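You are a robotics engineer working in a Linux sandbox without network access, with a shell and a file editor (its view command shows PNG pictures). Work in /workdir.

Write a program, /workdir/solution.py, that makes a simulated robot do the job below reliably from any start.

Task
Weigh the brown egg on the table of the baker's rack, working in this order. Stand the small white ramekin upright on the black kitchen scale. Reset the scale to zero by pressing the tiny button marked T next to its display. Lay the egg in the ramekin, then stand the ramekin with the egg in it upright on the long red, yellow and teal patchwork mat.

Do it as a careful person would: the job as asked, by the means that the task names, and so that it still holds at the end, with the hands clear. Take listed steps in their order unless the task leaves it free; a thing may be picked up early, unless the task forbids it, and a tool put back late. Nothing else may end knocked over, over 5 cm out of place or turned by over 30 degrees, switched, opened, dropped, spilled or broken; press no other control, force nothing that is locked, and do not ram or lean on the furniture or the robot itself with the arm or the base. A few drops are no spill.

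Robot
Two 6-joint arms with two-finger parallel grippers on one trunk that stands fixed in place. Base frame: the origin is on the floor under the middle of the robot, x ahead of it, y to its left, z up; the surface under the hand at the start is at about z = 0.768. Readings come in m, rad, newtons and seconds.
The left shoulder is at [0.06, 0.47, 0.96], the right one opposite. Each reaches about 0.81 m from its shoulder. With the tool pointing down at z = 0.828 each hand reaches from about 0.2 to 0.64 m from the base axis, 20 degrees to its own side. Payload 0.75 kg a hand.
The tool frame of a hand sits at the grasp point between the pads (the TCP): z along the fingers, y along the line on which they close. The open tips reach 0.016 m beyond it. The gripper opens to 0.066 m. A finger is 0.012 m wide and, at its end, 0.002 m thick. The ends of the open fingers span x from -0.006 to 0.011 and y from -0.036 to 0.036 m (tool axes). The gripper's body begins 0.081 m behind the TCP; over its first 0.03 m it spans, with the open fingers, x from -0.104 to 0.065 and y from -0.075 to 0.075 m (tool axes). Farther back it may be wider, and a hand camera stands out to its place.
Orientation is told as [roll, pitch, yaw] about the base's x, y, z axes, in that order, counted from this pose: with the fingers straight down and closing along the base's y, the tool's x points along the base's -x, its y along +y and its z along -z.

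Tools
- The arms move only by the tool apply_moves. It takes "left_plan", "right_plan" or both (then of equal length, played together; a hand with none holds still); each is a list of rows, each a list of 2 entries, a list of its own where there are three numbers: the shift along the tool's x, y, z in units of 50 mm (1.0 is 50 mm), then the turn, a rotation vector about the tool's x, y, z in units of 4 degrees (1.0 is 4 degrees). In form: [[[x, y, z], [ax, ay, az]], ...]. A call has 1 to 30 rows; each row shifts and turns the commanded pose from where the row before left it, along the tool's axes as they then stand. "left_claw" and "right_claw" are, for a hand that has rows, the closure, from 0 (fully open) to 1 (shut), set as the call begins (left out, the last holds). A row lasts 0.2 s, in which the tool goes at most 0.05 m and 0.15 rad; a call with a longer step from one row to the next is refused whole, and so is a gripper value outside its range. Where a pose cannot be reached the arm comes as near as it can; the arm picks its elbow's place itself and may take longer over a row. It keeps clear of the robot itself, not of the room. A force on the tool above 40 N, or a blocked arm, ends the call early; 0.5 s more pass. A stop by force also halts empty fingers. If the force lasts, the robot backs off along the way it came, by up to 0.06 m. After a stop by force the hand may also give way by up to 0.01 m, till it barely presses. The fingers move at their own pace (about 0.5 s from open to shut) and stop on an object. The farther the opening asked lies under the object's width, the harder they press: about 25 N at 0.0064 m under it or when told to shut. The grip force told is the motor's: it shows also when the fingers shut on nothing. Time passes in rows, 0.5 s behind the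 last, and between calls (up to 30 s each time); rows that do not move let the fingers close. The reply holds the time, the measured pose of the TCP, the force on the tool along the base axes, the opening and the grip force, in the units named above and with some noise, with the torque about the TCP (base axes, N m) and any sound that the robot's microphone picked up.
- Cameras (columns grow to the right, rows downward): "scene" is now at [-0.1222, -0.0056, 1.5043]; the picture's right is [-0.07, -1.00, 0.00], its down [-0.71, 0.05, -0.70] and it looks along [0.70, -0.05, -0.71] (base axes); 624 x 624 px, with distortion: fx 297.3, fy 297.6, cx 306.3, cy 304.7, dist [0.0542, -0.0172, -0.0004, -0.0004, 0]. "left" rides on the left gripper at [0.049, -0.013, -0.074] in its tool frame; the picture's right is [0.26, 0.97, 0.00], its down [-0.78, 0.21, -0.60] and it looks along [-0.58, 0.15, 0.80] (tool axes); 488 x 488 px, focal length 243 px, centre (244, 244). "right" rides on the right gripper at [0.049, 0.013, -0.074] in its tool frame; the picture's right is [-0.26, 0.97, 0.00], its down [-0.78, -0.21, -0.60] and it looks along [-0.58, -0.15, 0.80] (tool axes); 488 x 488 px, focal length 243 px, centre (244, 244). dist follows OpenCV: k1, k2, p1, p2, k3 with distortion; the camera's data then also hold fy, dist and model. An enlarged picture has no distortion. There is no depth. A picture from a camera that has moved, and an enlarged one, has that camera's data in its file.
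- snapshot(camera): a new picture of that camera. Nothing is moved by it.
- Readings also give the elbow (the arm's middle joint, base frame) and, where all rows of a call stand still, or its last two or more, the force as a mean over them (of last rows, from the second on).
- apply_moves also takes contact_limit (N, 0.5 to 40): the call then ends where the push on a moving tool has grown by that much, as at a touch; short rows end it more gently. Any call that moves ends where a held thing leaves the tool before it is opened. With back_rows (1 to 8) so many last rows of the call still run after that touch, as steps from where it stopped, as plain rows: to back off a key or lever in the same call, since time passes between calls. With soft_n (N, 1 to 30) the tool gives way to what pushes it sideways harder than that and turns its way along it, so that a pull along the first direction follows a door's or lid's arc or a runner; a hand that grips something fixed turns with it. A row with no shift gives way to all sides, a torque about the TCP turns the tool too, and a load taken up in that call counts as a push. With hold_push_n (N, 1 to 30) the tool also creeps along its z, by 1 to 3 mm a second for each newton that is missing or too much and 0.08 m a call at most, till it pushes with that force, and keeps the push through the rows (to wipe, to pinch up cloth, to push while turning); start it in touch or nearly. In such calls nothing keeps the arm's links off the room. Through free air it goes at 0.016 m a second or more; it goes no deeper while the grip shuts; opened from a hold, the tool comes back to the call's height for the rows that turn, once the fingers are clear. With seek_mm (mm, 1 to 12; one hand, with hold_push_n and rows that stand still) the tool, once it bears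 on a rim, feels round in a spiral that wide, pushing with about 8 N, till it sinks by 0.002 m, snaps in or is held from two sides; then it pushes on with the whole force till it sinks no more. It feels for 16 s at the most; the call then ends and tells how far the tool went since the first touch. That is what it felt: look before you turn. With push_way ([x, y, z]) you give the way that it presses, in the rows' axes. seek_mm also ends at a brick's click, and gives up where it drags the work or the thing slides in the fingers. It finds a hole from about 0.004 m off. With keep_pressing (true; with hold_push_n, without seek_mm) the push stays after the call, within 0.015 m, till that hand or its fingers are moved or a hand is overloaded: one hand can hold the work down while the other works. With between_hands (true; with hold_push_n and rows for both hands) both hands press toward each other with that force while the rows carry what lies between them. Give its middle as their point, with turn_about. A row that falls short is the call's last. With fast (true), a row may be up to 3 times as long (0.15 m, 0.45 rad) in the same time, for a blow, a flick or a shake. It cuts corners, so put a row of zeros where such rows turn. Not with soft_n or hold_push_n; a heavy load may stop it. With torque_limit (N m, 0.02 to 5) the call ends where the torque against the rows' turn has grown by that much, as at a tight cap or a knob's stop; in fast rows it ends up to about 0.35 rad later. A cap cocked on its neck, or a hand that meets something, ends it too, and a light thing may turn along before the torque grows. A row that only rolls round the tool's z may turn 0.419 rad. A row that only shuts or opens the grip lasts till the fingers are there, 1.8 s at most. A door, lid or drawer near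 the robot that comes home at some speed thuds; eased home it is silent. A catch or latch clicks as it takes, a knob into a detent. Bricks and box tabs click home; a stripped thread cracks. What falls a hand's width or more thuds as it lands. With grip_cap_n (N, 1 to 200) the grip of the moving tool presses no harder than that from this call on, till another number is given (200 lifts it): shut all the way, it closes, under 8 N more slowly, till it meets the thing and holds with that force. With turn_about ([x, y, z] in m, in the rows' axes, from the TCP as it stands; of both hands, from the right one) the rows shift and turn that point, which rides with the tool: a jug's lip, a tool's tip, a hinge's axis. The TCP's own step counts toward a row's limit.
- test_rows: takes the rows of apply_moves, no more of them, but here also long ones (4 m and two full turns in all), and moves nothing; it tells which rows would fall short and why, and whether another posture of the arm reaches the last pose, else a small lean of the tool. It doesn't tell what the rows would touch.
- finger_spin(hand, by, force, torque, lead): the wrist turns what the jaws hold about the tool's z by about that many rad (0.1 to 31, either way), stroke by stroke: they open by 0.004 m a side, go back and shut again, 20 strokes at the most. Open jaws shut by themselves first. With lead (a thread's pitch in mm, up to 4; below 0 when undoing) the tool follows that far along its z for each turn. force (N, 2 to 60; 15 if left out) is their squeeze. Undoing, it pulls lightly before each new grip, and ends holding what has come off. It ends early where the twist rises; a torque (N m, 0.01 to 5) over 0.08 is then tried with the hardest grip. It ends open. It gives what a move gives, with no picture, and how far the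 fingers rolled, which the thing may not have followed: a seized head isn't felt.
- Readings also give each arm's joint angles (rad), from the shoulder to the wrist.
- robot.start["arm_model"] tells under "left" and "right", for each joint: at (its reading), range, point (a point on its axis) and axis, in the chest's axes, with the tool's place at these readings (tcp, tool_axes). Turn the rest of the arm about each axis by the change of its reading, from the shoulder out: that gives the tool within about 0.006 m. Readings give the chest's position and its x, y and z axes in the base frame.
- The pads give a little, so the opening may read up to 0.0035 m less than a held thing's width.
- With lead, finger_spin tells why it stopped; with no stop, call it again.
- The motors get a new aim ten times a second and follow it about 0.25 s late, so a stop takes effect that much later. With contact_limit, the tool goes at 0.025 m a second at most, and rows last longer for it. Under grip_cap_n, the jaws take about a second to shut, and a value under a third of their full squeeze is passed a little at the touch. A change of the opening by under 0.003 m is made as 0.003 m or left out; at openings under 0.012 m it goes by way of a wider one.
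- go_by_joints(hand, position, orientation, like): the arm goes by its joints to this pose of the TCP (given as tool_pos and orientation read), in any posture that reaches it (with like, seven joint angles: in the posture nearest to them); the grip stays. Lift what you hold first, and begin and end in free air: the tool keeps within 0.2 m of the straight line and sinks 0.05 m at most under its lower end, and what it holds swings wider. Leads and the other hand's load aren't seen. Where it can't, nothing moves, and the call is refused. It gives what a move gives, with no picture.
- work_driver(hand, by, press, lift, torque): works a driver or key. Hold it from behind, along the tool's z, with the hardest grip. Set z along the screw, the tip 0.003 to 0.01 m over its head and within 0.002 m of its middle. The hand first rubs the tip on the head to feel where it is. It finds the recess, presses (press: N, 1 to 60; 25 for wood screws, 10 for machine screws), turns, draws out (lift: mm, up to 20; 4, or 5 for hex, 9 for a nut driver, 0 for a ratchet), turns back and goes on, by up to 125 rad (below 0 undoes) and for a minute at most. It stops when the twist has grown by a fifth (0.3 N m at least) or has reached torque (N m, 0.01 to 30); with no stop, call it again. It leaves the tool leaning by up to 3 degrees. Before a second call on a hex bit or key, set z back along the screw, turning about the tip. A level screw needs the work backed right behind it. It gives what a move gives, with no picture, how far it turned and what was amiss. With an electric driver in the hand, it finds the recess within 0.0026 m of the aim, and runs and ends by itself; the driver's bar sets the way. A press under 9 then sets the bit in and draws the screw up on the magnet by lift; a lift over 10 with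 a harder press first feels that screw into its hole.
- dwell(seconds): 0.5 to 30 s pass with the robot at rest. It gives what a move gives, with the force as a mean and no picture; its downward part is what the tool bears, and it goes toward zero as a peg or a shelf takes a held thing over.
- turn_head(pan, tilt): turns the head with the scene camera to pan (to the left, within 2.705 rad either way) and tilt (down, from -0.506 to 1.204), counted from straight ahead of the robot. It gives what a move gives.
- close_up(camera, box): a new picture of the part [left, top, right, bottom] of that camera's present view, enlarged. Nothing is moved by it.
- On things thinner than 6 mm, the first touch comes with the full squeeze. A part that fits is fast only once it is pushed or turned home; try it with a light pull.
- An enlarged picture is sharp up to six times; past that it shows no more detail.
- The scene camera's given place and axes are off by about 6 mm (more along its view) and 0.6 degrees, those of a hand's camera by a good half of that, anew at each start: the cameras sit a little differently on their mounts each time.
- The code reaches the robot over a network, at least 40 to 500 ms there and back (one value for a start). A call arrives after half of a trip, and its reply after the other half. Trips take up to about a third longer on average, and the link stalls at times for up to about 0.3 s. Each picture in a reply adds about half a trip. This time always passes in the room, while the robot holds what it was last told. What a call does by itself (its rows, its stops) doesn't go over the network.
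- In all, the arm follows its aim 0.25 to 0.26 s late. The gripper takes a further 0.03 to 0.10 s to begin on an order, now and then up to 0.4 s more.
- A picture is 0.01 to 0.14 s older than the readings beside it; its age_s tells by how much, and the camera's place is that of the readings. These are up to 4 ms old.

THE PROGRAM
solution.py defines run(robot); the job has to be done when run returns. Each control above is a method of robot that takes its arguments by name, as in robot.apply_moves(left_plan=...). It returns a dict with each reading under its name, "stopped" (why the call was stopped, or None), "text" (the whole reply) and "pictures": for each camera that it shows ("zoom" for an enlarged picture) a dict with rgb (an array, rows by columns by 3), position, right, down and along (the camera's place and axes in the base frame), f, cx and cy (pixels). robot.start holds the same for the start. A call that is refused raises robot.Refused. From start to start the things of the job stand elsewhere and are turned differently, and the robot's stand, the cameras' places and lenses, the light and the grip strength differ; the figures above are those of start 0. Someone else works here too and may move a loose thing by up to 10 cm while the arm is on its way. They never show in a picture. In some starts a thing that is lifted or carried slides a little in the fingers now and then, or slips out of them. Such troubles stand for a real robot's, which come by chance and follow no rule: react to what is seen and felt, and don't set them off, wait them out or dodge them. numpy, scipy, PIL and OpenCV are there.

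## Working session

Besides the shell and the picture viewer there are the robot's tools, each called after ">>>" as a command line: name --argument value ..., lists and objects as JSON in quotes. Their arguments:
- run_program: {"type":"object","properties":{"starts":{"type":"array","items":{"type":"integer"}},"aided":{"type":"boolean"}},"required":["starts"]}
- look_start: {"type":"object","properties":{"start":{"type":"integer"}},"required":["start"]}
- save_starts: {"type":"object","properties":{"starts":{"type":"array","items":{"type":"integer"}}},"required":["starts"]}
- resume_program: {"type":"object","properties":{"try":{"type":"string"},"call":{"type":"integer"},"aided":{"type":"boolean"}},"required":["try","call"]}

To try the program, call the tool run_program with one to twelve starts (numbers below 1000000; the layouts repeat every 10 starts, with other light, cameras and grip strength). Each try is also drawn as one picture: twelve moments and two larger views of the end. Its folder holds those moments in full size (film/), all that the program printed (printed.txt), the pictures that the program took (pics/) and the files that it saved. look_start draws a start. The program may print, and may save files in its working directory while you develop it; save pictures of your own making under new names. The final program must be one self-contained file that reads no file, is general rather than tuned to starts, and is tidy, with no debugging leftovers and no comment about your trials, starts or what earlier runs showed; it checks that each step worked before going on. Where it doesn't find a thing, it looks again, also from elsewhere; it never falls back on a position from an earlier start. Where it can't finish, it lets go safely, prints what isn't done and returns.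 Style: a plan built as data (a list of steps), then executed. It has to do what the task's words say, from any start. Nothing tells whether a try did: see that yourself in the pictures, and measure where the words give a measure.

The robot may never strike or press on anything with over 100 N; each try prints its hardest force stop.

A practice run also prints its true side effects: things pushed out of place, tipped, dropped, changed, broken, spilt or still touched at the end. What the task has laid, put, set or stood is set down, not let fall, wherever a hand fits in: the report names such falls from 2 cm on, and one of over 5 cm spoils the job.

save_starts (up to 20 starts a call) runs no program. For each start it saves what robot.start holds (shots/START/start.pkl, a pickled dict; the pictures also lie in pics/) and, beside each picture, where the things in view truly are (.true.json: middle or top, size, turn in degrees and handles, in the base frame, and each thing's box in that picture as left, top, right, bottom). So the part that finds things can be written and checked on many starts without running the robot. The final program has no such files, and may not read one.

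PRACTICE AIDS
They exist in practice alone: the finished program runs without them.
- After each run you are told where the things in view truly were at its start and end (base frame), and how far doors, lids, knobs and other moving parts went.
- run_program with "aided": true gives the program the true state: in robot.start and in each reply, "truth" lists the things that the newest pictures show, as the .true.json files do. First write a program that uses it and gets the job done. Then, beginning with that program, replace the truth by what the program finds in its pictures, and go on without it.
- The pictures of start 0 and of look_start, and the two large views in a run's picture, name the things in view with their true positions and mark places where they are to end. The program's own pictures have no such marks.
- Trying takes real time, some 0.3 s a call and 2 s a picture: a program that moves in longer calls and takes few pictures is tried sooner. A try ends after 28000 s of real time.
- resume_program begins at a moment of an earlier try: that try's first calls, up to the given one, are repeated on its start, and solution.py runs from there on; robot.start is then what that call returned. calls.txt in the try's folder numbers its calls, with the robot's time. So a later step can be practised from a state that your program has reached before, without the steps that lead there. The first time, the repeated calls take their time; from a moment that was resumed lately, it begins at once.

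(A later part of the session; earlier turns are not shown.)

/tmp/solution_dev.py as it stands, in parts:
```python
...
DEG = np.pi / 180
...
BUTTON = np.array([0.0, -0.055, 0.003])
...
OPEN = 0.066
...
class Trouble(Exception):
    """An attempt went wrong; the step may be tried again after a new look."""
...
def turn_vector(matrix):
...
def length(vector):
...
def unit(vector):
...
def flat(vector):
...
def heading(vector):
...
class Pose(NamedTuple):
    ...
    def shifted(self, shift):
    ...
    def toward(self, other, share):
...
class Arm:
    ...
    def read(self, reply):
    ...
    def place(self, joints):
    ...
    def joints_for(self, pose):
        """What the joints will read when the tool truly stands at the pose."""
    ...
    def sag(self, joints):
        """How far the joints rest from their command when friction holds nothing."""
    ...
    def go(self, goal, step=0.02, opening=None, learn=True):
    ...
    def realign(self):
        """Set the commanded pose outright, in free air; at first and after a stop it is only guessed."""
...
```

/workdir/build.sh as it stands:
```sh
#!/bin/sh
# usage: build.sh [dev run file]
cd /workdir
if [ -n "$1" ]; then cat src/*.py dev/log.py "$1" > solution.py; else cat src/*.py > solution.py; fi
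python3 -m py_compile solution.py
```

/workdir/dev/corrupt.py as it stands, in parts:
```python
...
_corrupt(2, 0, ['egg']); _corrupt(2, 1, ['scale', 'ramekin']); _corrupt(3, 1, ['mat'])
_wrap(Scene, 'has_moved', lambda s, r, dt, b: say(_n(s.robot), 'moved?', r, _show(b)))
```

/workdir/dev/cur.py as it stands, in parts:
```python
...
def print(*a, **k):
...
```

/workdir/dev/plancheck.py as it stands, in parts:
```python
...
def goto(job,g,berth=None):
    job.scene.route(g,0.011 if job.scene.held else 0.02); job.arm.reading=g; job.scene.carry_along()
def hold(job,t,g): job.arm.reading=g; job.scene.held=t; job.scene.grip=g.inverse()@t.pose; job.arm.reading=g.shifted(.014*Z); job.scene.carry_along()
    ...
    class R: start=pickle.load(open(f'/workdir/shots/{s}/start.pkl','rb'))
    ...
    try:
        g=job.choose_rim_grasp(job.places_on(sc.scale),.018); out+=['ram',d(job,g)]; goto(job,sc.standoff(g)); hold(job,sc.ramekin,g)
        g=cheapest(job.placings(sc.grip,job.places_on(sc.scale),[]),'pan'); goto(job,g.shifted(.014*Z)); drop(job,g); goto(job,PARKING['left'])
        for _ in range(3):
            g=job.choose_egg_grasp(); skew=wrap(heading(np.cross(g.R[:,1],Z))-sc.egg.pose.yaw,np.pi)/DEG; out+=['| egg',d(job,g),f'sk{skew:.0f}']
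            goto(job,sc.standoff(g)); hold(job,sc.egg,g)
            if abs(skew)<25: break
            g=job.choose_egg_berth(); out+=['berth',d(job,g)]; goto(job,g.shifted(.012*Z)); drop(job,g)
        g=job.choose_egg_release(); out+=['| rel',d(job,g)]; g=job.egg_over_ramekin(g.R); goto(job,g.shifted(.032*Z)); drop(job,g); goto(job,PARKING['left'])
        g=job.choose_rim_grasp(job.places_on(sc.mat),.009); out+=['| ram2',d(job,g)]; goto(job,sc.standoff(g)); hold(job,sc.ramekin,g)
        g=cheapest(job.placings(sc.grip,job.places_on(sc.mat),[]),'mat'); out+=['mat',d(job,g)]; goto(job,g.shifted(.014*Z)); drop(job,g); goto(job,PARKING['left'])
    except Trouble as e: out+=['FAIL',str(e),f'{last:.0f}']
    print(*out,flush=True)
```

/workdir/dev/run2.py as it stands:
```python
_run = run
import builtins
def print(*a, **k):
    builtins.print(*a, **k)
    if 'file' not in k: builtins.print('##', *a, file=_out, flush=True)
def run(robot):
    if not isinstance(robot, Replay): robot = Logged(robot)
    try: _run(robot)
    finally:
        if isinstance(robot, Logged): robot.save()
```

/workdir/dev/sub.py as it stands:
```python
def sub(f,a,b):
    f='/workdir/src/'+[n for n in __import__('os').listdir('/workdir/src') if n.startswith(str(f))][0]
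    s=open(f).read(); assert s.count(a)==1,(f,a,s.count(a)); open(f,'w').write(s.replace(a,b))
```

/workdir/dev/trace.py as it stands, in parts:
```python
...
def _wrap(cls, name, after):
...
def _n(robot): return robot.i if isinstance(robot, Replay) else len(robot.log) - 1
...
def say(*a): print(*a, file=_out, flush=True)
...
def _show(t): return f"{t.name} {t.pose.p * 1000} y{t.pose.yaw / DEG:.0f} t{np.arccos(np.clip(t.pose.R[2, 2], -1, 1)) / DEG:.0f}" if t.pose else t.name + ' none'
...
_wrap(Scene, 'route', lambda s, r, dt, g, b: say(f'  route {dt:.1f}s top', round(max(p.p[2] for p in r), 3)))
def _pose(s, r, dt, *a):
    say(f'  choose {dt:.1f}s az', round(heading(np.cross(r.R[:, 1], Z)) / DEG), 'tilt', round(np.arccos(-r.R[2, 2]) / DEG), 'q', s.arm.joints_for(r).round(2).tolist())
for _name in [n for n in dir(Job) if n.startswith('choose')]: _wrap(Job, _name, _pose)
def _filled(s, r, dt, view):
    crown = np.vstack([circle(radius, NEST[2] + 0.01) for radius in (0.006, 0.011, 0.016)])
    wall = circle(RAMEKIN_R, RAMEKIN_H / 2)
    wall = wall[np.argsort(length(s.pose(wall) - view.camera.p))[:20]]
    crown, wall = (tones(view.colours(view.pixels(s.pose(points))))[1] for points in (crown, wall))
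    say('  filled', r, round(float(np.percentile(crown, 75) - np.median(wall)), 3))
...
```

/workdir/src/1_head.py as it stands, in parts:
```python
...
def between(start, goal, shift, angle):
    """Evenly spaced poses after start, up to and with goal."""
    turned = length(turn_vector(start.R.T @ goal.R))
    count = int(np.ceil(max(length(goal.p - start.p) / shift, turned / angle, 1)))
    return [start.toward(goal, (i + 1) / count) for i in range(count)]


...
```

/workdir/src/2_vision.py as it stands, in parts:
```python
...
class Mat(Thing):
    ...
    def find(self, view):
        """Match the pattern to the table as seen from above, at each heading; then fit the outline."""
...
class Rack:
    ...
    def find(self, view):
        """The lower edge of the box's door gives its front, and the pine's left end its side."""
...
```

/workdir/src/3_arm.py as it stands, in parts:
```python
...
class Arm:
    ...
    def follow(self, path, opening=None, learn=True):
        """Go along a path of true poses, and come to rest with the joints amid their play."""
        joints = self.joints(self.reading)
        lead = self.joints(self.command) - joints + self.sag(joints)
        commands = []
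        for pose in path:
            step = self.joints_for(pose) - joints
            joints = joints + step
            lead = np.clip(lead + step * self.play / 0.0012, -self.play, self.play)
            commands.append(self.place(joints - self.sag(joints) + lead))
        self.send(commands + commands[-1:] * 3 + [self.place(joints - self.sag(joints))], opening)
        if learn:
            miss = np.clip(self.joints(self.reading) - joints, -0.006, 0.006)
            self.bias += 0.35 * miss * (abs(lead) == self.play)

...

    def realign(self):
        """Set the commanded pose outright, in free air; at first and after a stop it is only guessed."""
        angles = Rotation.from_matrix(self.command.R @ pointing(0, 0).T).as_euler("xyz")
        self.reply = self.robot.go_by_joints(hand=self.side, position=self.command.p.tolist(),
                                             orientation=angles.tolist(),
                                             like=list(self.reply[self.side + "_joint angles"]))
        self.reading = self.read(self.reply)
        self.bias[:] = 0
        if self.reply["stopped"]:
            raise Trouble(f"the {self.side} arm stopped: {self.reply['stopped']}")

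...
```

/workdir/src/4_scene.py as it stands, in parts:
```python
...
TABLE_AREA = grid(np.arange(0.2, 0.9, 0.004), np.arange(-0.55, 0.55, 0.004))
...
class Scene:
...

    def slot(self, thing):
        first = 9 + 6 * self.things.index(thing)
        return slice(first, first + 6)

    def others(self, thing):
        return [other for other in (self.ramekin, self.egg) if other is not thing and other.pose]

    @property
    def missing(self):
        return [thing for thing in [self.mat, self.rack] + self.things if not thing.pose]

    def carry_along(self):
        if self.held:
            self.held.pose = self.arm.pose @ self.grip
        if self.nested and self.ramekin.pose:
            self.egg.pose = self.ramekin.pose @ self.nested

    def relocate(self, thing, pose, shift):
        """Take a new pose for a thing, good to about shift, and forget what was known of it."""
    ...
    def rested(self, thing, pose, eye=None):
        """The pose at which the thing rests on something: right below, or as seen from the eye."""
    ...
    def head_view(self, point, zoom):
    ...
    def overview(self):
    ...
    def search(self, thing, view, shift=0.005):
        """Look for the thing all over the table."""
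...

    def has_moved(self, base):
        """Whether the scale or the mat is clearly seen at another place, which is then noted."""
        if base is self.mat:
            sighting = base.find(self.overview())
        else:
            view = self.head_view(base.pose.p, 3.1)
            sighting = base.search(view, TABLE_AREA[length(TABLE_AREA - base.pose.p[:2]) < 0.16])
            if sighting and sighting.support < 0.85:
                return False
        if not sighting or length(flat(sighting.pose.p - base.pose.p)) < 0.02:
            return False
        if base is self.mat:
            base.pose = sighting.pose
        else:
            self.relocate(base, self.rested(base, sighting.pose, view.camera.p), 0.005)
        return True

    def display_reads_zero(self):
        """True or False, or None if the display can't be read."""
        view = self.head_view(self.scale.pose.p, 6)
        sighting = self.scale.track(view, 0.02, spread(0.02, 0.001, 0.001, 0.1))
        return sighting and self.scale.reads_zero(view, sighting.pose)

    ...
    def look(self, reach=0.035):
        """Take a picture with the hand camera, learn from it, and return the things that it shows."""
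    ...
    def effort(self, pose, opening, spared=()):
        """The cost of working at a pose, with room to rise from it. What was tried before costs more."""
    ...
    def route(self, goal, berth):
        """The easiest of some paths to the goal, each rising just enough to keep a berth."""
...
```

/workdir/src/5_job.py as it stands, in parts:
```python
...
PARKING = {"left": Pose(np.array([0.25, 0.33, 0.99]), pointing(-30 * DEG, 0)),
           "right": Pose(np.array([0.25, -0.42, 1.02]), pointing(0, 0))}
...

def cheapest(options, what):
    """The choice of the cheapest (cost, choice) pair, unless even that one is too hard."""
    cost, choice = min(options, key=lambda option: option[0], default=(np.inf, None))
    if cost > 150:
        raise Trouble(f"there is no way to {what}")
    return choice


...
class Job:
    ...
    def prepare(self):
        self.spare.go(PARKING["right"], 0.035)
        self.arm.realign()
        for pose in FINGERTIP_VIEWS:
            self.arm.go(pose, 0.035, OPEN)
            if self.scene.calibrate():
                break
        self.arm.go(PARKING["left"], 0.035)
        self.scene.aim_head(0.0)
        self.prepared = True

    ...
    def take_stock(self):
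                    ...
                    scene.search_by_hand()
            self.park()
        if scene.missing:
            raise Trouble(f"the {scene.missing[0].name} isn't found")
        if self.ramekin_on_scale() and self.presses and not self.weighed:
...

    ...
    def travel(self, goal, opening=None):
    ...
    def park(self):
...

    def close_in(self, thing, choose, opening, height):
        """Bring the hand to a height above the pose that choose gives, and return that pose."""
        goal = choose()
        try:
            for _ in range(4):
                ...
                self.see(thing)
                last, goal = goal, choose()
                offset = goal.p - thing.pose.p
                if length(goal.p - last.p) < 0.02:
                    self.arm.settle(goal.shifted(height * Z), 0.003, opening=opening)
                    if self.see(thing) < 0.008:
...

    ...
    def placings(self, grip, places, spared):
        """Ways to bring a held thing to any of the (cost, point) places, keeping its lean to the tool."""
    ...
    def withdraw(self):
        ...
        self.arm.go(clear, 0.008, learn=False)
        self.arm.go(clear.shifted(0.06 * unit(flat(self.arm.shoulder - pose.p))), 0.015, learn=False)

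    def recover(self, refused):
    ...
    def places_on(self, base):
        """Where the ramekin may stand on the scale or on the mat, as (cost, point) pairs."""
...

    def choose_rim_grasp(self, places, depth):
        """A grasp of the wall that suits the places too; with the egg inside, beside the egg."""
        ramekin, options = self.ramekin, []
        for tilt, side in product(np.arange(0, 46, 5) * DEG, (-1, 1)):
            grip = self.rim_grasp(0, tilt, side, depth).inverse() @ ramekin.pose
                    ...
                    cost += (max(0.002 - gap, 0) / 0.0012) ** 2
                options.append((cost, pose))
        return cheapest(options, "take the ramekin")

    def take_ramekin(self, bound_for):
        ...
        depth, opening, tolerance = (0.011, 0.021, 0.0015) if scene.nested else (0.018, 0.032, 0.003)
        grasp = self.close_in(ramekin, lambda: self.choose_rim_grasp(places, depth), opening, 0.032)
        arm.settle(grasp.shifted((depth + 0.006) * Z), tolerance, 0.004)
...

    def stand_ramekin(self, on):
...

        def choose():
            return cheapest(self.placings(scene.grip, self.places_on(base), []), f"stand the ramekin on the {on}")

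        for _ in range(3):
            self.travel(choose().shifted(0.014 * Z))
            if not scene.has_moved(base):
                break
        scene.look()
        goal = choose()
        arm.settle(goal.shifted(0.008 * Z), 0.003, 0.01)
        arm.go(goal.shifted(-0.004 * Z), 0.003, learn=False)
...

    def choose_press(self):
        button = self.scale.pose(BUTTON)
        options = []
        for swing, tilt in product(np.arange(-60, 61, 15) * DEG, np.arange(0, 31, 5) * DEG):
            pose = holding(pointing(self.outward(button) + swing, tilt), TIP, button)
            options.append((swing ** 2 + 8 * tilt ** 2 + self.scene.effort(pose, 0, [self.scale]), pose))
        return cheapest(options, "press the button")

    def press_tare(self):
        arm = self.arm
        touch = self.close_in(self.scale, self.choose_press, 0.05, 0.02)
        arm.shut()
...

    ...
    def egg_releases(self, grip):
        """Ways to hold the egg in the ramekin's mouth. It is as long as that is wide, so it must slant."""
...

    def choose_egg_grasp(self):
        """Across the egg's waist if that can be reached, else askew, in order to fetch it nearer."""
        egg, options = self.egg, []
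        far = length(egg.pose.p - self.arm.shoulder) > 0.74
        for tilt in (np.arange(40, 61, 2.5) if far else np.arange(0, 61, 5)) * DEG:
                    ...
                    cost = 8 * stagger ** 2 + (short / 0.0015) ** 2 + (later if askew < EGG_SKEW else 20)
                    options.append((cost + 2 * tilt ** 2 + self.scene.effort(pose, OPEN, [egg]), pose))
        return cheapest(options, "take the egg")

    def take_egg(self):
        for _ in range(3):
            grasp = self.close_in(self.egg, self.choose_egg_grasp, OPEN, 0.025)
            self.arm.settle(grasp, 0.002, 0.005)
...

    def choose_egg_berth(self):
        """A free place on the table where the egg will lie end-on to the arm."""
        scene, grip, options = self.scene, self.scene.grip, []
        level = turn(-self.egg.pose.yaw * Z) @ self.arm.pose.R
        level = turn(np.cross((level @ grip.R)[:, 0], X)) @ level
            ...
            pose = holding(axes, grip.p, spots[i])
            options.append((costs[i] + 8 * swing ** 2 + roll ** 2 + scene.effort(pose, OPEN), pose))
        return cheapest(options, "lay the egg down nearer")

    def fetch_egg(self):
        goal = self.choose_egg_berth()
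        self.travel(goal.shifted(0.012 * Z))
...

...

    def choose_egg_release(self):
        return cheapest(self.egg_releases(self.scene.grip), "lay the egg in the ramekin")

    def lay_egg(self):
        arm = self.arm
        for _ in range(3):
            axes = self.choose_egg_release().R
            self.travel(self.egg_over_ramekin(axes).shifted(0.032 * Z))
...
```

```bash
cd /workdir; cat > t.py <<'EOF'
exec(open('dev/sub.py').read())
sub(1,'''    @property
    def yaw(self):''','''    def angle_to(self, other):
        return np.arccos(np.clip((np.sum(self.R * other.R) - 1) / 2, -1, 1))

    @property
    def yaw(self):''')
sub(1,'''    turned = length(turn_vector(start.R.T @ goal.R))
    count = int(np.ceil(max(length(goal.p - start.p) / shift, turned / angle, 1)))''','''    count = int(np.ceil(max(length(goal.p - start.p) / shift, start.angle_to(goal) / angle, 1)))''')
sub(3,'''            joints = joints + step
''','''            if joints[4] + step[4] < min(0.15, joints[4] - 0.02):
                raise Trouble("the wrist would straighten on the way")
            joints = joints + step
''')
sub(3,'''    def realign(self):
        """Set the commanded pose outright, in free air; at first and after a stop it is only guessed."""
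        angles =''','''    def realign(self, goal):
        """Command a pose in free air outright; at first and after a stop, the command is only guessed."""
        self.bias[:] = 0
        joints = self.joints_for(goal)
        self.command = self.place(joints - self.sag(joints))
        angles =''')
sub(3,'''like=list(self.reply[self.side + "_joint angles"]))
        self.reading = self.read(self.reply)
        self.bias[:] = 0
''','''like=list(self.robot.start[self.side + "_joint angles"]))
        self.reading = self.read(self.reply)
''')
sub(5,'''def cheapest(options, what):
    """The choice of the cheapest (cost, choice) pair, unless even that one is too hard."""
    cost, choice = min(options, key=lambda option: option[0], default=(np.inf, None))
    if cost > 150:
        raise Trouble(f"there is no way to {what}")
    return choice
''','''def cheapest(options, what, last=None):
    """The best of some (cost, pose) pairs, unless even that is too hard. It stays near the last choice."""
    if last:
        options = [(cost + 3 * pose.angle_to(last) ** 2, pose) for cost, pose in options]
    cost, pose = min(options, key=lambda option: option[0], default=(np.inf, None))
    if cost > 150:
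        raise Trouble(f"there is no way to {what}")
    return pose


def close_by(pose, other):
    return length(pose.p - other.p) < 0.02 and pose.angle_to(other) < 20 * DEG
''')
sub(5,"        self.arm.realign()\n        for pose","        self.arm.realign(self.arm.pose)\n        for pose")
sub(5,'''    def close_in(self, thing, choose, opening, height):
        """Bring the hand to a height above the pose that choose gives, and return that pose."""
        goal = choose()
''','''    def close_in(self, thing, options, opening, height):
        """Bring the hand to a height above the best pose that options gives, and return that pose."""
        what = f"get at the {thing.name}"
        goal = cheapest(options(), what)
''')
sub(5,'''                last, goal = goal, choose()
                offset = goal.p - thing.pose.p
                if length(goal.p - last.p) < 0.02:
''','''                last, goal = goal, cheapest(options(), what, goal)
                offset = goal.p - thing.pose.p
                if close_by(goal, last):
''')
sub(5,'''        self.arm.go(clear.shifted(0.06 * unit(flat(self.arm.shoulder - pose.p))), 0.015, learn=False)
''','''        back = clear.p + 0.06 * unit(flat(self.arm.shoulder - pose.p))
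        self.arm.go(Pose(back, pose.toward(PARKING["left"], 0.15).R), 0.015, learn=False)
''')
sub(5,'''                self.park()
                arm.realign()
''','''                if length(arm.pose.p - PARKING["left"].p) > 0.1:
                    self.park()
                arm.realign(PARKING["left"])
''')
sub(5,'''    def choose_rim_grasp(self, places, depth):
        """A grasp of the wall that suits the places too; with the egg inside, beside the egg."""
        ramekin, options = self.ramekin, []
''','''    def rim_grasps(self, places, depth):
        """Grasps of the wall, costed for the places too; with the egg inside, those beside the egg are best."""
        ramekin = self.ramekin
''')
sub(5,'''                options.append((cost, pose))
        return cheapest(options, "take the ramekin")
''','''                yield cost, pose
''')
sub(5,"self.choose_rim_grasp(places, depth)","self.rim_grasps(places, depth)")
sub(5,'''        def choose():
            return cheapest(self.placings(scene.grip, self.places_on(base), []), f"stand the ramekin on the {on}")

        for _ in range(3):
            self.travel(choose().shifted(0.014 * Z))
            if not scene.has_moved(base):
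                break
        scene.look()
        goal = choose()
''','''        def choose(last):
            options = self.placings(scene.grip, self.places_on(base), [])
            return cheapest(options, f"stand the ramekin on the {on}", last)

        goal = choose(None)
        for _ in range(4):
            self.travel(goal.shifted(0.014 * Z))
            scene.check_on(base)
            scene.look()
            last, goal = goal, choose(goal)
            if close_by(goal, last):
                break
        else:
            raise Trouble(f"the {on} doesn't stay put")
''')
sub(5,'''    def choose_press(self):
        button = self.scale.pose(BUTTON)
        options = []
''','''    def button_touches(self):
        button = self.scale.pose(BUTTON)
''')
sub(5,'''            options.append((swing ** 2 + 8 * tilt ** 2 + self.scene.effort(pose, 0, [self.scale]), pose))
        return cheapest(options, "press the button")
''','''            yield swing ** 2 + 8 * tilt ** 2 + self.scene.effort(pose, 0, [self.scale]), pose
''')
sub(5,"self.choose_press,","self.button_touches,")
sub(5,'''    def choose_egg_grasp(self):
        """Across the egg's waist if that can be reached, else askew, in order to fetch it nearer."""
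        egg, options = self.egg, []
''','''    def egg_grasps(self):
        """Across the egg's waist if that can be reached, else askew, in order to fetch it nearer."""
        egg = self.egg
''')
sub(5,'''                    options.append((cost + 2 * tilt ** 2 + self.scene.effort(pose, OPEN, [egg]), pose))
        return cheapest(options, "take the egg")
''','''                    yield cost + 2 * tilt ** 2 + self.scene.effort(pose, OPEN, [egg]), pose
''')
sub(5,"self.choose_egg_grasp,","self.egg_grasps,")
sub(5,'''    def choose_egg_berth(self):
        """A free place on the table where the egg will lie end-on to the arm."""
        scene, grip, options = self.scene, self.scene.grip, []
''','''    def egg_berths(self):
        """Ways to lay the held egg on a free part of the table, end-on to the arm."""
        scene, grip = self.scene, self.scene.grip
''')
sub(5,'''            options.append((costs[i] + 8 * swing ** 2 + roll ** 2 + scene.effort(pose, OPEN), pose))
        return cheapest(options, "lay the egg down nearer")
''','''            yield costs[i] + 8 * swing ** 2 + roll ** 2 + scene.effort(pose, OPEN), pose
''')
sub(5,"goal = self.choose_egg_berth()",'goal = cheapest(self.egg_berths(), "lay the egg down nearer")')
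sub(5,'''    def choose_egg_release(self):
        return cheapest(self.egg_releases(self.scene.grip), "lay the egg in the ramekin")

''','')
sub(5,"axes = self.choose_egg_release().R",'axes = cheapest(self.egg_releases(self.scene.grip), "lay the egg in the ramekin").R')
s=open('src/4_scene.py').read()
a=s.index('    def has_moved'); b=s.index('    def display_reads_zero')
s=s[:a]+'''    def check_on(self, base):
        """Look at the scale or the mat past the arm, and note it if it clearly stands elsewhere."""
        if base is self.mat:
            sighting = base.find(self.overview())
            if sighting and length(sighting.pose.p - base.pose.p) > 0.02:
                base.pose = sighting.pose
            return
        view = self.head_view(base.pose.p, 3.1)
        sighting = base.search(view, TABLE_AREA[length(TABLE_AREA - base.pose.p[:2]) < 0.16])
        if sighting and sighting.support > 0.85:
            pose = self.rested(base, sighting.pose, view.camera.p)
            if length(pose.p - base.pose.p) > 0.02:
                self.relocate(base, pose, 0.005)

'''+s[b:]
open('src/4_scene.py','w').write(s)
s=open('dev/trace.py').read()
a=s.index('def _pose'); b=s.index('def _filled')
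s=s[:a]+'''_cheapest = cheapest
def cheapest(options, what, last=None):
    t0 = time.process_time(); options = list(options); r = _cheapest(options, what, last)
    say(f'  choose {time.process_time() - t0:.1f}s c{min(c for c, p in options if p is r):.1f} az', round(heading(np.cross(r.R[:, 1], Z)) / DEG), 'tilt', round(np.arccos(-r.R[2, 2]) / DEG), 'q', _arm[0].joints_for(r).round(2).tolist())
    return r
_arm = []
_wrap(Job, '__init__', lambda s, r, dt, *a: _arm.insert(0, s.arm))
_wrap(Scene, 'check_on', lambda s, r, dt, b: say(_n(s.robot), 'check', _show(b)))
'''+s[b:]
open('dev/trace.py','w').write(s)
s=open('dev/corrupt.py').read(); open('dev/corrupt.py','w').write(s[:s.index("_wrap(Scene, 'has_moved'")])
s=open('dev/plancheck.py').read()
s=s.replace("job.choose_rim_grasp(job.places_on(sc.scale),.018)","cheapest(job.rim_grasps(job.places_on(sc.scale),.018),'ram')").replace("job.choose_rim_grasp(job.places_on(sc.mat),.009)","cheapest(job.rim_grasps(job.places_on(sc.mat),.011),'ram2')").replace("job.choose_egg_grasp()","cheapest(job.egg_grasps(),'egg')").replace("job.choose_egg_berth()","cheapest(job.egg_berths(),'berth')").replace("job.choose_egg_release()","cheapest(job.egg_releases(sc.grip),'rel')")
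s=s.replace("    job.scene.route(g,0.011 if job.scene.held else 0.02);","    global low; low=min([low]+[job.arm.joints_for(p)[4] for p in job.scene.route(g,0.011 if job.scene.held else 0.02)]);").replace("    try:\n","    low=9\n    try:\n").replace("print(*out,","print(*out,f'pitch {low:.2f}',")
open('dev/plancheck.py','w').write(s)
EOF
python3 t.py; (python3 dev/plancheck.py 0 0 0 1 2 3 4 5 6 7 8 9 > /tmp/a.txt & python3 dev/plancheck.py 1 0.1 0 1 2 3 4 5 6 7 8 9 > /tmp/b.txt; wait); cat /tmp/a.txt /tmp/b.txt | cut -c1-230
```

```text
0 R[0.51 0.1 ] E[0.59 0.12] y-16 d0.64 ram c1 az-50 t15 | egg c4 az-8 t45 sk8 | rel c1 az-24 t5 | ram2 c12 az6 t25 mat c1 az-64 t25 pitch 0.47
1 R[0.36 0.02] E[ 0.49 -0.01] y-14 d0.64 ram c1 az-66 t10 | egg c3 az-14 t50 sk0 | rel c1 az-36 t10 | ram2 c14 az4 t35 mat c2 az-73 t35 pitch 0.47
2 R[0.36 0.01] E[0.49 0.01] y-23 d0.63 ram c1 az-67 t10 | egg c4 az-23 t45 sk0 | rel c1 az-21 t5 | ram2 c14 az-66 t35 mat c2 az-43 t35 pitch 0.42
3 R[0.41 0.07] E[0.57 0.05] y-59 d0.66 ram c1 az-49 t10 | egg c4 az-67 t45 sk-8 | rel c1 az-16 t5 | ram2 c12 az-51 t25 mat c2 az-40 t25 pitch 0.53
4 R[0.47 0.06] E[0.6  0.05] y-169 d0.69 ram c1 az-55 t15 | egg c24 az-71 t45 sk-82 berth c4 az-112 t30 | egg c5 az-22 t45 sk7 | rel c1 az-29 t5 | ram2 c14 az-59 t35 mat c2 az-37 t35 pitch 0.37
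5 R[0.36 0.01] E[0.6  0.01] y-33 d0.71 ram c1 az-67 t10 | egg c5 az-33 t45 sk0 | rel c1 az-24 t5 | ram2 c13 az-69 t30 mat c2 az-46 t30 pitch 0.38
6 R[0.38 0.01] E[0.65 0.01] y-153 d0.75 ram c1 az-65 t10 | egg c42 az-48 t58 sk-75 berth c5 az-112 t43 | egg c5 az-29 t45 sk7 | rel c1 az-21 t5 | ram2 c14 az-6 t35 mat c2 az-73 t35 pitch 0.22
7 R[0.36 0.12] E[0.46 0.12] y-36 d0.53 ram c1 az-49 t5 | egg c6 az-44 t5 sk-7 | rel c4 az4 t45 | ram2 c11 az14 t15 mat c1 az-67 t15 pitch 0.47
8 R[0.46 0.07] E[0.62 0.08] y8 d0.69 ram c1 az-55 t15 | egg c8 az1 t55 sk-8 | rel c0 az-29 t10 | ram2 c14 az-59 t35 mat c2 az-37 t35 pitch 0.42
9 R[0.41 0.07] E[0.69 0.09] y-98 d0.74 ram c1 az-48 t10 | egg c28 az-8 t58 sk-90 berth c5 az30 t42 | egg c5 az-68 t45 sk-8 | rel c1 az-29 t5 | ram2 c14 az-59 t35 mat c2 az-37 t35 pitch 0.37
0 R[0.45 0.12] E[0.66 0.12] y-55 d0.70 ram c1 az-42 t10 | egg c4 az-55 t45 sk0 | rel c1 az-24 t5 | ram2 c12 az16 t25 mat c1 az-64 t25 pitch 0.57
1 R[0.4  0.01] E[0.53 0.  ] y-1 d0.66 ram c1 az-64 t15 | egg c4 az-1 t55 sk0 | rel c0 az-36 t10 | ram2 c14 az14 t35 mat c2 az-73 t35 pitch 0.50
2 R[0.4  0.03] E[0.54 0.03] y-47 d0.65 ram c1 az-62 t10 | egg c7 az-47 t35 sk0 | rel c4 az-21 t5 | ram2 c14 az14 t35 mat c2 az-73 t35 pitch 0.50
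3 R[0.45 0.08] E[0.62 0.08] y-77 d0.68 ram c1 az-55 t10 | egg c5 az-69 t45 sk8 | rel c1 az-16 t5 | ram2 c12 az19 t25 mat c2 az-70 t25 pitch 0.67
4 R[0.53 0.06] E[0.65 0.09] y-165 d0.71 ram c2 az-61 t20 | egg c9 az-7 t50 sk-23 | rel c1 az-29 t5 | ram2 c14 az21 t35 mat c2 az-67 t35 pitch 0.48
5 R[0.32 0.02] E[0.58 0.07] y-44 d0.66 ram c1 az-70 t5 | egg c5 az-52 t40 sk-7 | rel c2 az-24 t5 | ram2 c13 az21 t30 mat c2 az-76 t30 pitch 0.45
6 R[0.44 0.02] E[0.68 0.07] y-109 d0.74 ram c1 az-60 t15 | egg c29 az-19 t50 sk-90 berth c6 az9 t50 | egg c4 az-81 t45 sk0 | rel c1 az-21 t5 | ram2 c14 az-66 t35 mat c2 az-43 t35 pitch 0.40
7 R[0.41 0.13] E[0.55 0.1 ] y-31 d0.61 ram c1 az-44 t5 | egg c7 az-31 t35 sk0 | rel c4 az-26 t5 | ram2 c11 az4 t15 mat c1 az-67 t15 pitch 0.38
8 R[0.41 0.08] E[0.71 0.09] y0 d0.75 ram c1 az-48 t10 | egg c21 az-15 t58 sk-15 | rel c0 az-29 t10 | ram2 c14 az-59 t35 mat c2 az-37 t35 pitch 0.33
9 R[0.48 0.06] E[0.73 0.15] y-85 d0.74 ram c1 az-54 t15 | egg c38 az-18 t50 sk68 berth c4 az10 t50 | egg c5 az-65 t45 sk-8 | rel c1 az-29 t5 | ram2 c14 az-59 t35 mat c2 az-37 t35 pitch 0.35
```

```bash
cd /workdir; sed -i 's/< min(0.15, joints\[4\] - 0.02)/< min(0.12, joints[4] - 0.01)/' src/3_arm.py; cat dev/trace.py dev/corrupt.py dev/run2.py > dev/cur.py; ./build.sh dev/cur.py
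```

```text
(no output)
```

>>> run_program --starts '[64,82,86,87,89]' --aided true

```text
start 64: the program ran to its end; ended at 326 s after 167 calls; force stops 0; side effects: none; picture: runs/028_start64/film.png
truly, at the start (base frame, m): ramekin middle [0.471, 0.06, 0.787], turned 23.0 degrees; kitchen scale pan top [0.538, 0.21, 0.788], turned -90.0 degrees; kitchen scale tare button middle [0.434, 0.155, 0.789], slid to -0.0 (shut 0.0, open 0.002); hen egg middle [0.601, 0.046, 0.791], turned -169.0 degrees; quilted table mat middle [0.481, -0.233, 0.773], its own corners [[0.552, -0.474, 0.773], [0.551, 0.002, 0.773], [0.413, 0.008, 0.773], [0.414, -0.469, 0.773]], 100% lying open; kitchen scale middle [0.52, 0.21, 0.779], turned -90.0 degrees; bread box door middle [0.614, -0.215, 0.882], turned to -0.0 degrees (shut 0.0, open 92.0); blue canning jar middle [0.665, -0.25, 1.181], turned 90.0 degrees
truly, at the end (base frame, m): ramekin middle [0.484, -0.057, 0.793], turned 66.0 degrees; kitchen scale pan top [0.538, 0.21, 0.788], turned -90.0 degrees; kitchen scale tare button middle [0.434, 0.155, 0.789], slid to -0.0 (shut 0.0, open 0.002); hen egg middle [0.485, -0.057, 0.808], turned 131.0 degrees; quilted table mat middle [0.481, -0.233, 0.773], its own corners [[0.552, -0.474, 0.773], [0.551, 0.002, 0.773], [0.413, 0.008, 0.773], [0.414, -0.469, 0.773]], 100% lying open; kitchen scale middle [0.52, 0.21, 0.779], turned -90.0 degrees; bread box door middle [0.614, -0.215, 0.882], turned to -0.0 degrees (shut 0.0, open 92.0); microwave stop button middle [0.551, 0.661, 1.068], slid to -0.0 (shut 0.0, open 0.002)
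truly, parts that move: kitchen scale tare button slides from 0 (shut) to 2 (open) mm: -0 at the start, -0 to 1.8 on the way, -0 at the end; bread box door turns from 0 (shut) to 92 (open) degrees: -0 at the start, -0 to -0 on the way, -0 at the end; microwave stop button slides from 0 (shut) to 2 (open) mm: -0 at the start, -0 to -0 on the way, -0 at the end
Next: stand the ramekin on the scale
CORRUPT ['ramekin'] [25.1 16.1  0. ]
CORRUPT ['scale'] [52.9 35.5  0. ]
Next: reset the scale to zero
CORRUPT ['scale', 'ramekin'] [-10.8 -97.4   0. ]
Trouble: the scale isn't where it was
Next: reset the scale to zero
Next: lay the egg in the ramekin
CORRUPT ['egg'] [70.9 10.3  0. ]
Trouble: the egg isn't where it was
Next: lay the egg in the ramekin
CORRUPT ['scale', 'ramekin'] [64.1 -4.7  0. ]
Trouble: the ramekin has left the scale
Next: lay the egg in the ramekin
Next: stand the ramekin with the egg on the mat
CORRUPT ['mat'] [35.2 15.9  0. ]
All steps are done.

start 82: the program ran to its end; ended at 575 s after 309 calls; force stops 0; side effects: ramekin broken; hen egg broken; hen egg was dropped, not set down; ramekin was dropped, not set down; ramekin was let fall 6095 cm into its place; picture: runs/028_start82/film.png
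truly, at the start (base frame, m): ramekin middle [0.357, 0.011, 0.787], turned -163.0 degrees; kitchen scale pan top [0.488, 0.16, 0.788], turned -90.0 degrees; kitchen scale tare button middle [0.384, 0.105, 0.789], slid to -0.0 (shut 0.0, open 0.002); hen egg middle [0.494, 0.013, 0.791], turned -23.0 degrees; quilted table mat middle [0.431, -0.283, 0.773], its own corners [[0.502, -0.524, 0.773], [0.501, -0.048, 0.773], [0.363, -0.042, 0.773], [0.364, -0.519, 0.773]], 100% lying open; kitchen scale middle [0.47, 0.16, 0.779], turned -90.0 degrees; bread box door middle [0.564, -0.265, 0.882], turned to -0.0 degrees (shut 0.0, open 92.0); blue canning jar middle [0.615, -0.3, 1.181], turned 90.0 degrees; bread box middle [0.689, -0.265, 0.884], turned -90.0 degrees
truly, at the end (base frame, m): ramekin middle [-6.345, 118.412, -59.988], turned -122.0 degrees; kitchen scale pan top [0.488, 0.16, 0.788], turned -90.0 degrees; kitchen scale tare button middle [0.384, 0.105, 0.789], slid to -0.0 (shut 0.0, open 0.002); hen egg middle [-6.337, 343.398, -59.984], turned -96.0 degrees; quilted table mat middle [0.431, -0.283, 0.773], its own corners [[0.502, -0.524, 0.773], [0.501, -0.048, 0.773], [0.363, -0.042, 0.773], [0.364, -0.519, 0.773]], 100% lying open; kitchen scale middle [0.47, 0.16, 0.779], turned -90.0 degrees; bread box door middle [0.564, -0.265, 0.882], turned to -0.0 degrees (shut 0.0, open 92.0); microwave stop button middle [0.501, 0.611, 1.068], slid to -0.0 (shut 0.0, open 0.002); microwave start button middle [0.539, 0.583, 1.068], slid to -0.0 (shut 0.0, open 0.002); microwave timer dial middle [0.513, 0.586, 1.15], turned to 0.0 degrees (shut 0.0, open 270.0); blue canning jar middle [0.615, -0.3, 1.181], turned 90.0 degrees
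truly, parts that move: kitchen scale tare button slides from 0 (shut) to 2 (open) mm: -0 at the start, -0 to 2 on the way, -0 at the end; bread box door turns from 0 (shut) to 92 (open) degrees: -0 at the start, -0 to -0 on the way, -0 at the end; microwave stop button slides from 0 (shut) to 2 (open) mm: -0 at the start, -0 to -0 on the way, -0 at the end; microwave start button slides from 0 (shut) to 2 (open) mm: -0 at the start, -0 to -0 on the way, -0 at the end; microwave timer dial turns from 0 (shut) to 270 (open) degrees: 0 at the start, 0 to 0 on the way, 0 at the end
Next: stand the ramekin on the scale
CORRUPT ['ramekin'] [70.9 -6.3  0. ]
Trouble: the ramekin isn't where it was
Next: stand the ramekin on the scale
CORRUPT ['scale'] [31.9 24.1  0. ]
Next: reset the scale to zero
CORRUPT ['scale', 'ramekin'] [19.8 33.6  0. ]
Trouble: the scale isn't where it was
Next: stand the ramekin on the scale
Next: reset the scale to zero
Next: lay the egg in the ramekin
CORRUPT ['egg'] [58.  -9.5  0. ]
Trouble: the egg isn't where it was
Next: lay the egg in the ramekin
CORRUPT ['scale', 'ramekin'] [64.3 51.9  0. ]
Trouble: the ramekin isn't where it was
Next: lay the egg in the ramekin
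Next: stand the ramekin with the egg on the mat
CORRUPT ['mat'] [ 55.7 -44.7   0. ]
Trouble: there is no way to stand the ramekin on the mat
Trouble: the ramekin isn't found
Trouble: the ramekin isn't found
Trouble: the ramekin isn't found
Trouble: the ramekin isn't found
Trouble: the ramekin isn't found
Not done: stand the ramekin with the egg on the mat

start 86: the program ran to its end; ended at 319 s after 171 calls; force stops 0; side effects: none; picture: runs/028_start86/film.png
truly, at the start (base frame, m): ramekin middle [0.38, 0.01, 0.787], turned 90.0 degrees; kitchen scale pan top [0.488, 0.16, 0.788], turned -90.0 degrees; kitchen scale tare button middle [0.384, 0.105, 0.789], slid to -0.0 (shut 0.0, open 0.002); hen egg middle [0.653, 0.009, 0.791], turned -153.0 degrees; quilted table mat middle [0.431, -0.283, 0.773], its own corners [[0.502, -0.524, 0.773], [0.501, -0.048, 0.773], [0.363, -0.042, 0.773], [0.364, -0.519, 0.773]], 100% lying open; kitchen scale middle [0.47, 0.16, 0.779], turned -90.0 degrees; bread box door middle [0.564, -0.265, 0.882], turned to -0.0 degrees (shut 0.0, open 92.0); blue canning jar middle [0.615, -0.3, 1.181], turned 90.0 degrees
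truly, at the end (base frame, m): ramekin middle [0.431, -0.112, 0.793], turned 139.0 degrees; kitchen scale pan top [0.488, 0.161, 0.788], turned -91.0 degrees; kitchen scale tare button middle [0.384, 0.108, 0.789], slid to -0.0 (shut 0.0, open 0.002); hen egg middle [0.429, -0.114, 0.808], turned 152.0 degrees; quilted table mat middle [0.431, -0.283, 0.773], its own corners [[0.502, -0.524, 0.773], [0.501, -0.048, 0.773], [0.363, -0.042, 0.773], [0.364, -0.519, 0.773]], 100% lying open; kitchen scale middle [0.47, 0.162, 0.779], turned -91.0 degrees; bread box door middle [0.564, -0.265, 0.882], turned to -0.0 degrees (shut 0.0, open 92.0); microwave stop button middle [0.501, 0.611, 1.068], slid to -0.0 (shut 0.0, open 0.002); microwave start button middle [0.539, 0.583, 1.068], slid to -0.0 (shut 0.0, open 0.002); microwave timer dial middle [0.513, 0.586, 1.15], turned to 0.0 degrees (shut 0.0, open 270.0); blue canning jar middle [0.615, -0.3, 1.181], turned 90.0 degrees
truly, parts that move: kitchen scale tare button slides from 0 (shut) to 2 (open) mm: -0 at the start, -0 to 2 on the way, -0 at the end; bread box door turns from 0 (shut) to 92 (open) degrees: -0 at the start, -0 to -0 on the way, -0 at the end; microwave stop button slides from 0 (shut) to 2 (open) mm: -0 at the start, -0 to -0 on the way, -0 at the end; microwave start button slides from 0 (shut) to 2 (open) mm: -0 at the start, -0 to -0 on the way, -0 at the end; microwave timer dial turns from 0 (shut) to 270 (open) degrees: 0 at the start, 0 to 0 on the way, 0 at the end
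Next: stand the ramekin on the scale
CORRUPT ['ramekin'] [64.7  9.6  0. ]
Trouble: the ramekin isn't where it was
Next: stand the ramekin on the scale
CORRUPT ['scale'] [39.5 22.5  0. ]
Next: reset the scale to zero
CORRUPT ['scale', 'ramekin'] [49.9 41.3  0. ]
Trouble: the scale isn't where it was
Next: reset the scale to zero
Next: lay the egg in the ramekin
CORRUPT ['egg'] [ 25.6 -11.3   0. ]
Trouble: there is no way to get at the egg
Next: lay the egg in the ramekin
CORRUPT ['scale', 'ramekin'] [58.3 66.   0. ]
Trouble: the ramekin isn't where it was
Next: lay the egg in the ramekin
Next: stand the ramekin with the egg on the mat
CORRUPT ['mat'] [-36.9 -17.    0. ]
Trouble: the left arm stopped: stopped in row 8 (left hand): the held thing left the tool; the commanded pose is now the measured one
Next: stand the ramekin with the egg on the mat
All steps are done.

start 87: the program ran to its end; ended at 236 s after 127 calls; force stops 0; side effects: none; picture: runs/028_start87/film.png
truly, at the start (base frame, m): ramekin middle [0.363, 0.118, 0.787], turned -2.0 degrees; kitchen scale pan top [0.488, 0.26, 0.788], turned -90.0 degrees; kitchen scale tare button middle [0.384, 0.205, 0.789], slid to -0.0 (shut 0.0, open 0.002); hen egg middle [0.463, 0.119, 0.791], turned -36.0 degrees; quilted table mat middle [0.431, -0.183, 0.773], its own corners [[0.502, -0.424, 0.773], [0.501, 0.052, 0.773], [0.363, 0.058, 0.773], [0.364, -0.419, 0.773]], 100% lying open; kitchen scale middle [0.47, 0.26, 0.779], turned -90.0 degrees; microwave start button middle [0.539, 0.683, 1.068], slid to -0.0 (shut 0.0, open 0.002); microwave stop button middle [0.501, 0.711, 1.068], slid to -0.0 (shut 0.0, open 0.002); bread box door middle [0.564, -0.165, 0.882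], turned to -0.0 degrees (shut 0.0, open 92.0); mug middle [0.752, 0.285, 1.172], turned -165.0 degrees; blue canning jar middle [0.615, -0.2, 1.181], turned 90.0 degrees; mug middle [0.751, 0.12, 1.172], turned 180.0 degrees
truly, at the end (base frame, m): ramekin middle [0.433, -0.006, 0.793], turned 81.0 degrees; kitchen scale pan top [0.488, 0.26, 0.788], turned -90.0 degrees; hen egg middle [0.437, -0.006, 0.809], turned -51.0 degrees; quilted table mat middle [0.431, -0.183, 0.773], its own corners [[0.502, -0.424, 0.773], [0.501, 0.052, 0.773], [0.363, 0.058, 0.773], [0.364, -0.419, 0.773]], 100% lying open; kitchen scale middle [0.47, 0.26, 0.779], turned -90.0 degrees; bread box door middle [0.564, -0.165, 0.882], turned to -0.0 degrees (shut 0.0, open 92.0); microwave start button middle [0.539, 0.683, 1.068], slid to -0.0 (shut 0.0, open 0.002); microwave stop button middle [0.501, 0.711, 1.068], slid to -0.0 (shut 0.0, open 0.002)
truly, parts that move: kitchen scale tare button slides from 0 (shut) to 2 (open) mm: -0 at the start, -0 to 2 on the way, -0 at the end; microwave start button slides from 0 (shut) to 2 (open) mm: -0 at the start, -0 to -0 on the way, -0 at the end; microwave stop button slides from 0 (shut) to 2 (open) mm: -0 at the start, -0 to -0 on the way, -0 at the end; bread box door turns from 0 (shut) to 92 (open) degrees: -0 at the start, -0 to -0 on the way, -0 at the end; microwave timer dial turns from 0 (shut) to 270 (open) degrees: 0 at the start, 0 to 0 on the way, 0 at the end
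Next: stand the ramekin on the scale
CORRUPT ['ramekin'] [88.6  4.6  0. ]
Trouble: there is no way to get at the ramekin
Next: stand the ramekin on the scale
CORRUPT ['scale'] [39.  13.9  0. ]
Trouble: there is no way to stand the ramekin on the scale
Next: stand the ramekin on the scale
Next: reset the scale to zero
CORRUPT ['scale', 'ramekin'] [-25.4  -5.3   0. ]
Next: lay the egg in the ramekin
CORRUPT ['egg'] [62.6 -2.3  0. ]
Trouble: the egg isn't where it was
Next: lay the egg in the ramekin
CORRUPT ['scale', 'ramekin'] [-34.4 -17.3   0. ]
Next: stand the ramekin with the egg on the mat
CORRUPT ['mat'] [34.1  0.7  0. ]
All steps are done.

start 89: the program ran to its end; ended at 345 s after 162 calls; force stops 0; side effects: none; picture: runs/028_start89/film.png
truly, at the start (base frame, m): ramekin middle [0.413, 0.073, 0.787], turned 7.0 degrees; kitchen scale pan top [0.538, 0.21, 0.788], turned -90.0 degrees; kitchen scale tare button middle [0.434, 0.155, 0.789], slid to -0.0 (shut 0.0, open 0.002); hen egg middle [0.69, 0.09, 0.791], turned -98.0 degrees; quilted table mat middle [0.481, -0.232, 0.773], its own corners [[0.553, -0.474, 0.773], [0.551, 0.003, 0.773], [0.413, 0.008, 0.773], [0.414, -0.469, 0.773]], 100% lying open; kitchen scale middle [0.52, 0.21, 0.779], turned -90.0 degrees; bread box door middle [0.614, -0.215, 0.882], turned to -0.0 degrees (shut 0.0, open 92.0); blue canning jar middle [0.665, -0.25, 1.181], turned 90.0 degrees
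truly, at the end (base frame, m): ramekin middle [0.475, -0.071, 0.793], turned -19.0 degrees; kitchen scale pan top [0.538, 0.21, 0.788], turned -90.0 degrees; hen egg middle [0.478, -0.072, 0.808], turned -76.0 degrees; quilted table mat middle [0.481, -0.232, 0.773], its own corners [[0.553, -0.474, 0.773], [0.551, 0.003, 0.773], [0.413, 0.008, 0.773], [0.414, -0.469, 0.773]], 100% lying open; kitchen scale middle [0.52, 0.21, 0.779], turned -90.0 degrees; bread box door middle [0.614, -0.215, 0.882], turned to -0.0 degrees (shut 0.0, open 92.0)
truly, parts that move: kitchen scale tare button slides from 0 (shut) to 2 (open) mm: -0 at the start, -0 to 2 on the way, -0 at the end; bread box door turns from 0 (shut) to 92 (open) degrees: -0 at the start, -0 to -0 on the way, -0 at the end; microwave stop button slides from 0 (shut) to 2 (open) mm: -0 at the start, -0 to -0 on the way, -0 at the end
Next: stand the ramekin on the scale
CORRUPT ['ramekin'] [87.3  3.4  0. ]
Trouble: the ramekin isn't where it was
Next: stand the ramekin on the scale
CORRUPT ['scale'] [ 55.6 -19.    0. ]
Next: reset the scale to zero
CORRUPT ['scale', 'ramekin'] [  5.5 -50.3   0. ]
Next: lay the egg in the ramekin
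CORRUPT ['egg'] [ 19.1 -37.2   0. ]
Trouble: the hand doesn't get to its place
Next: lay the egg in the ramekin
CORRUPT ['scale', 'ramekin'] [-30.6 -11.3   0. ]
Next: stand the ramekin with the egg on the mat
CORRUPT ['mat'] [-36.1   0.7   0. ]
All steps are done.
```

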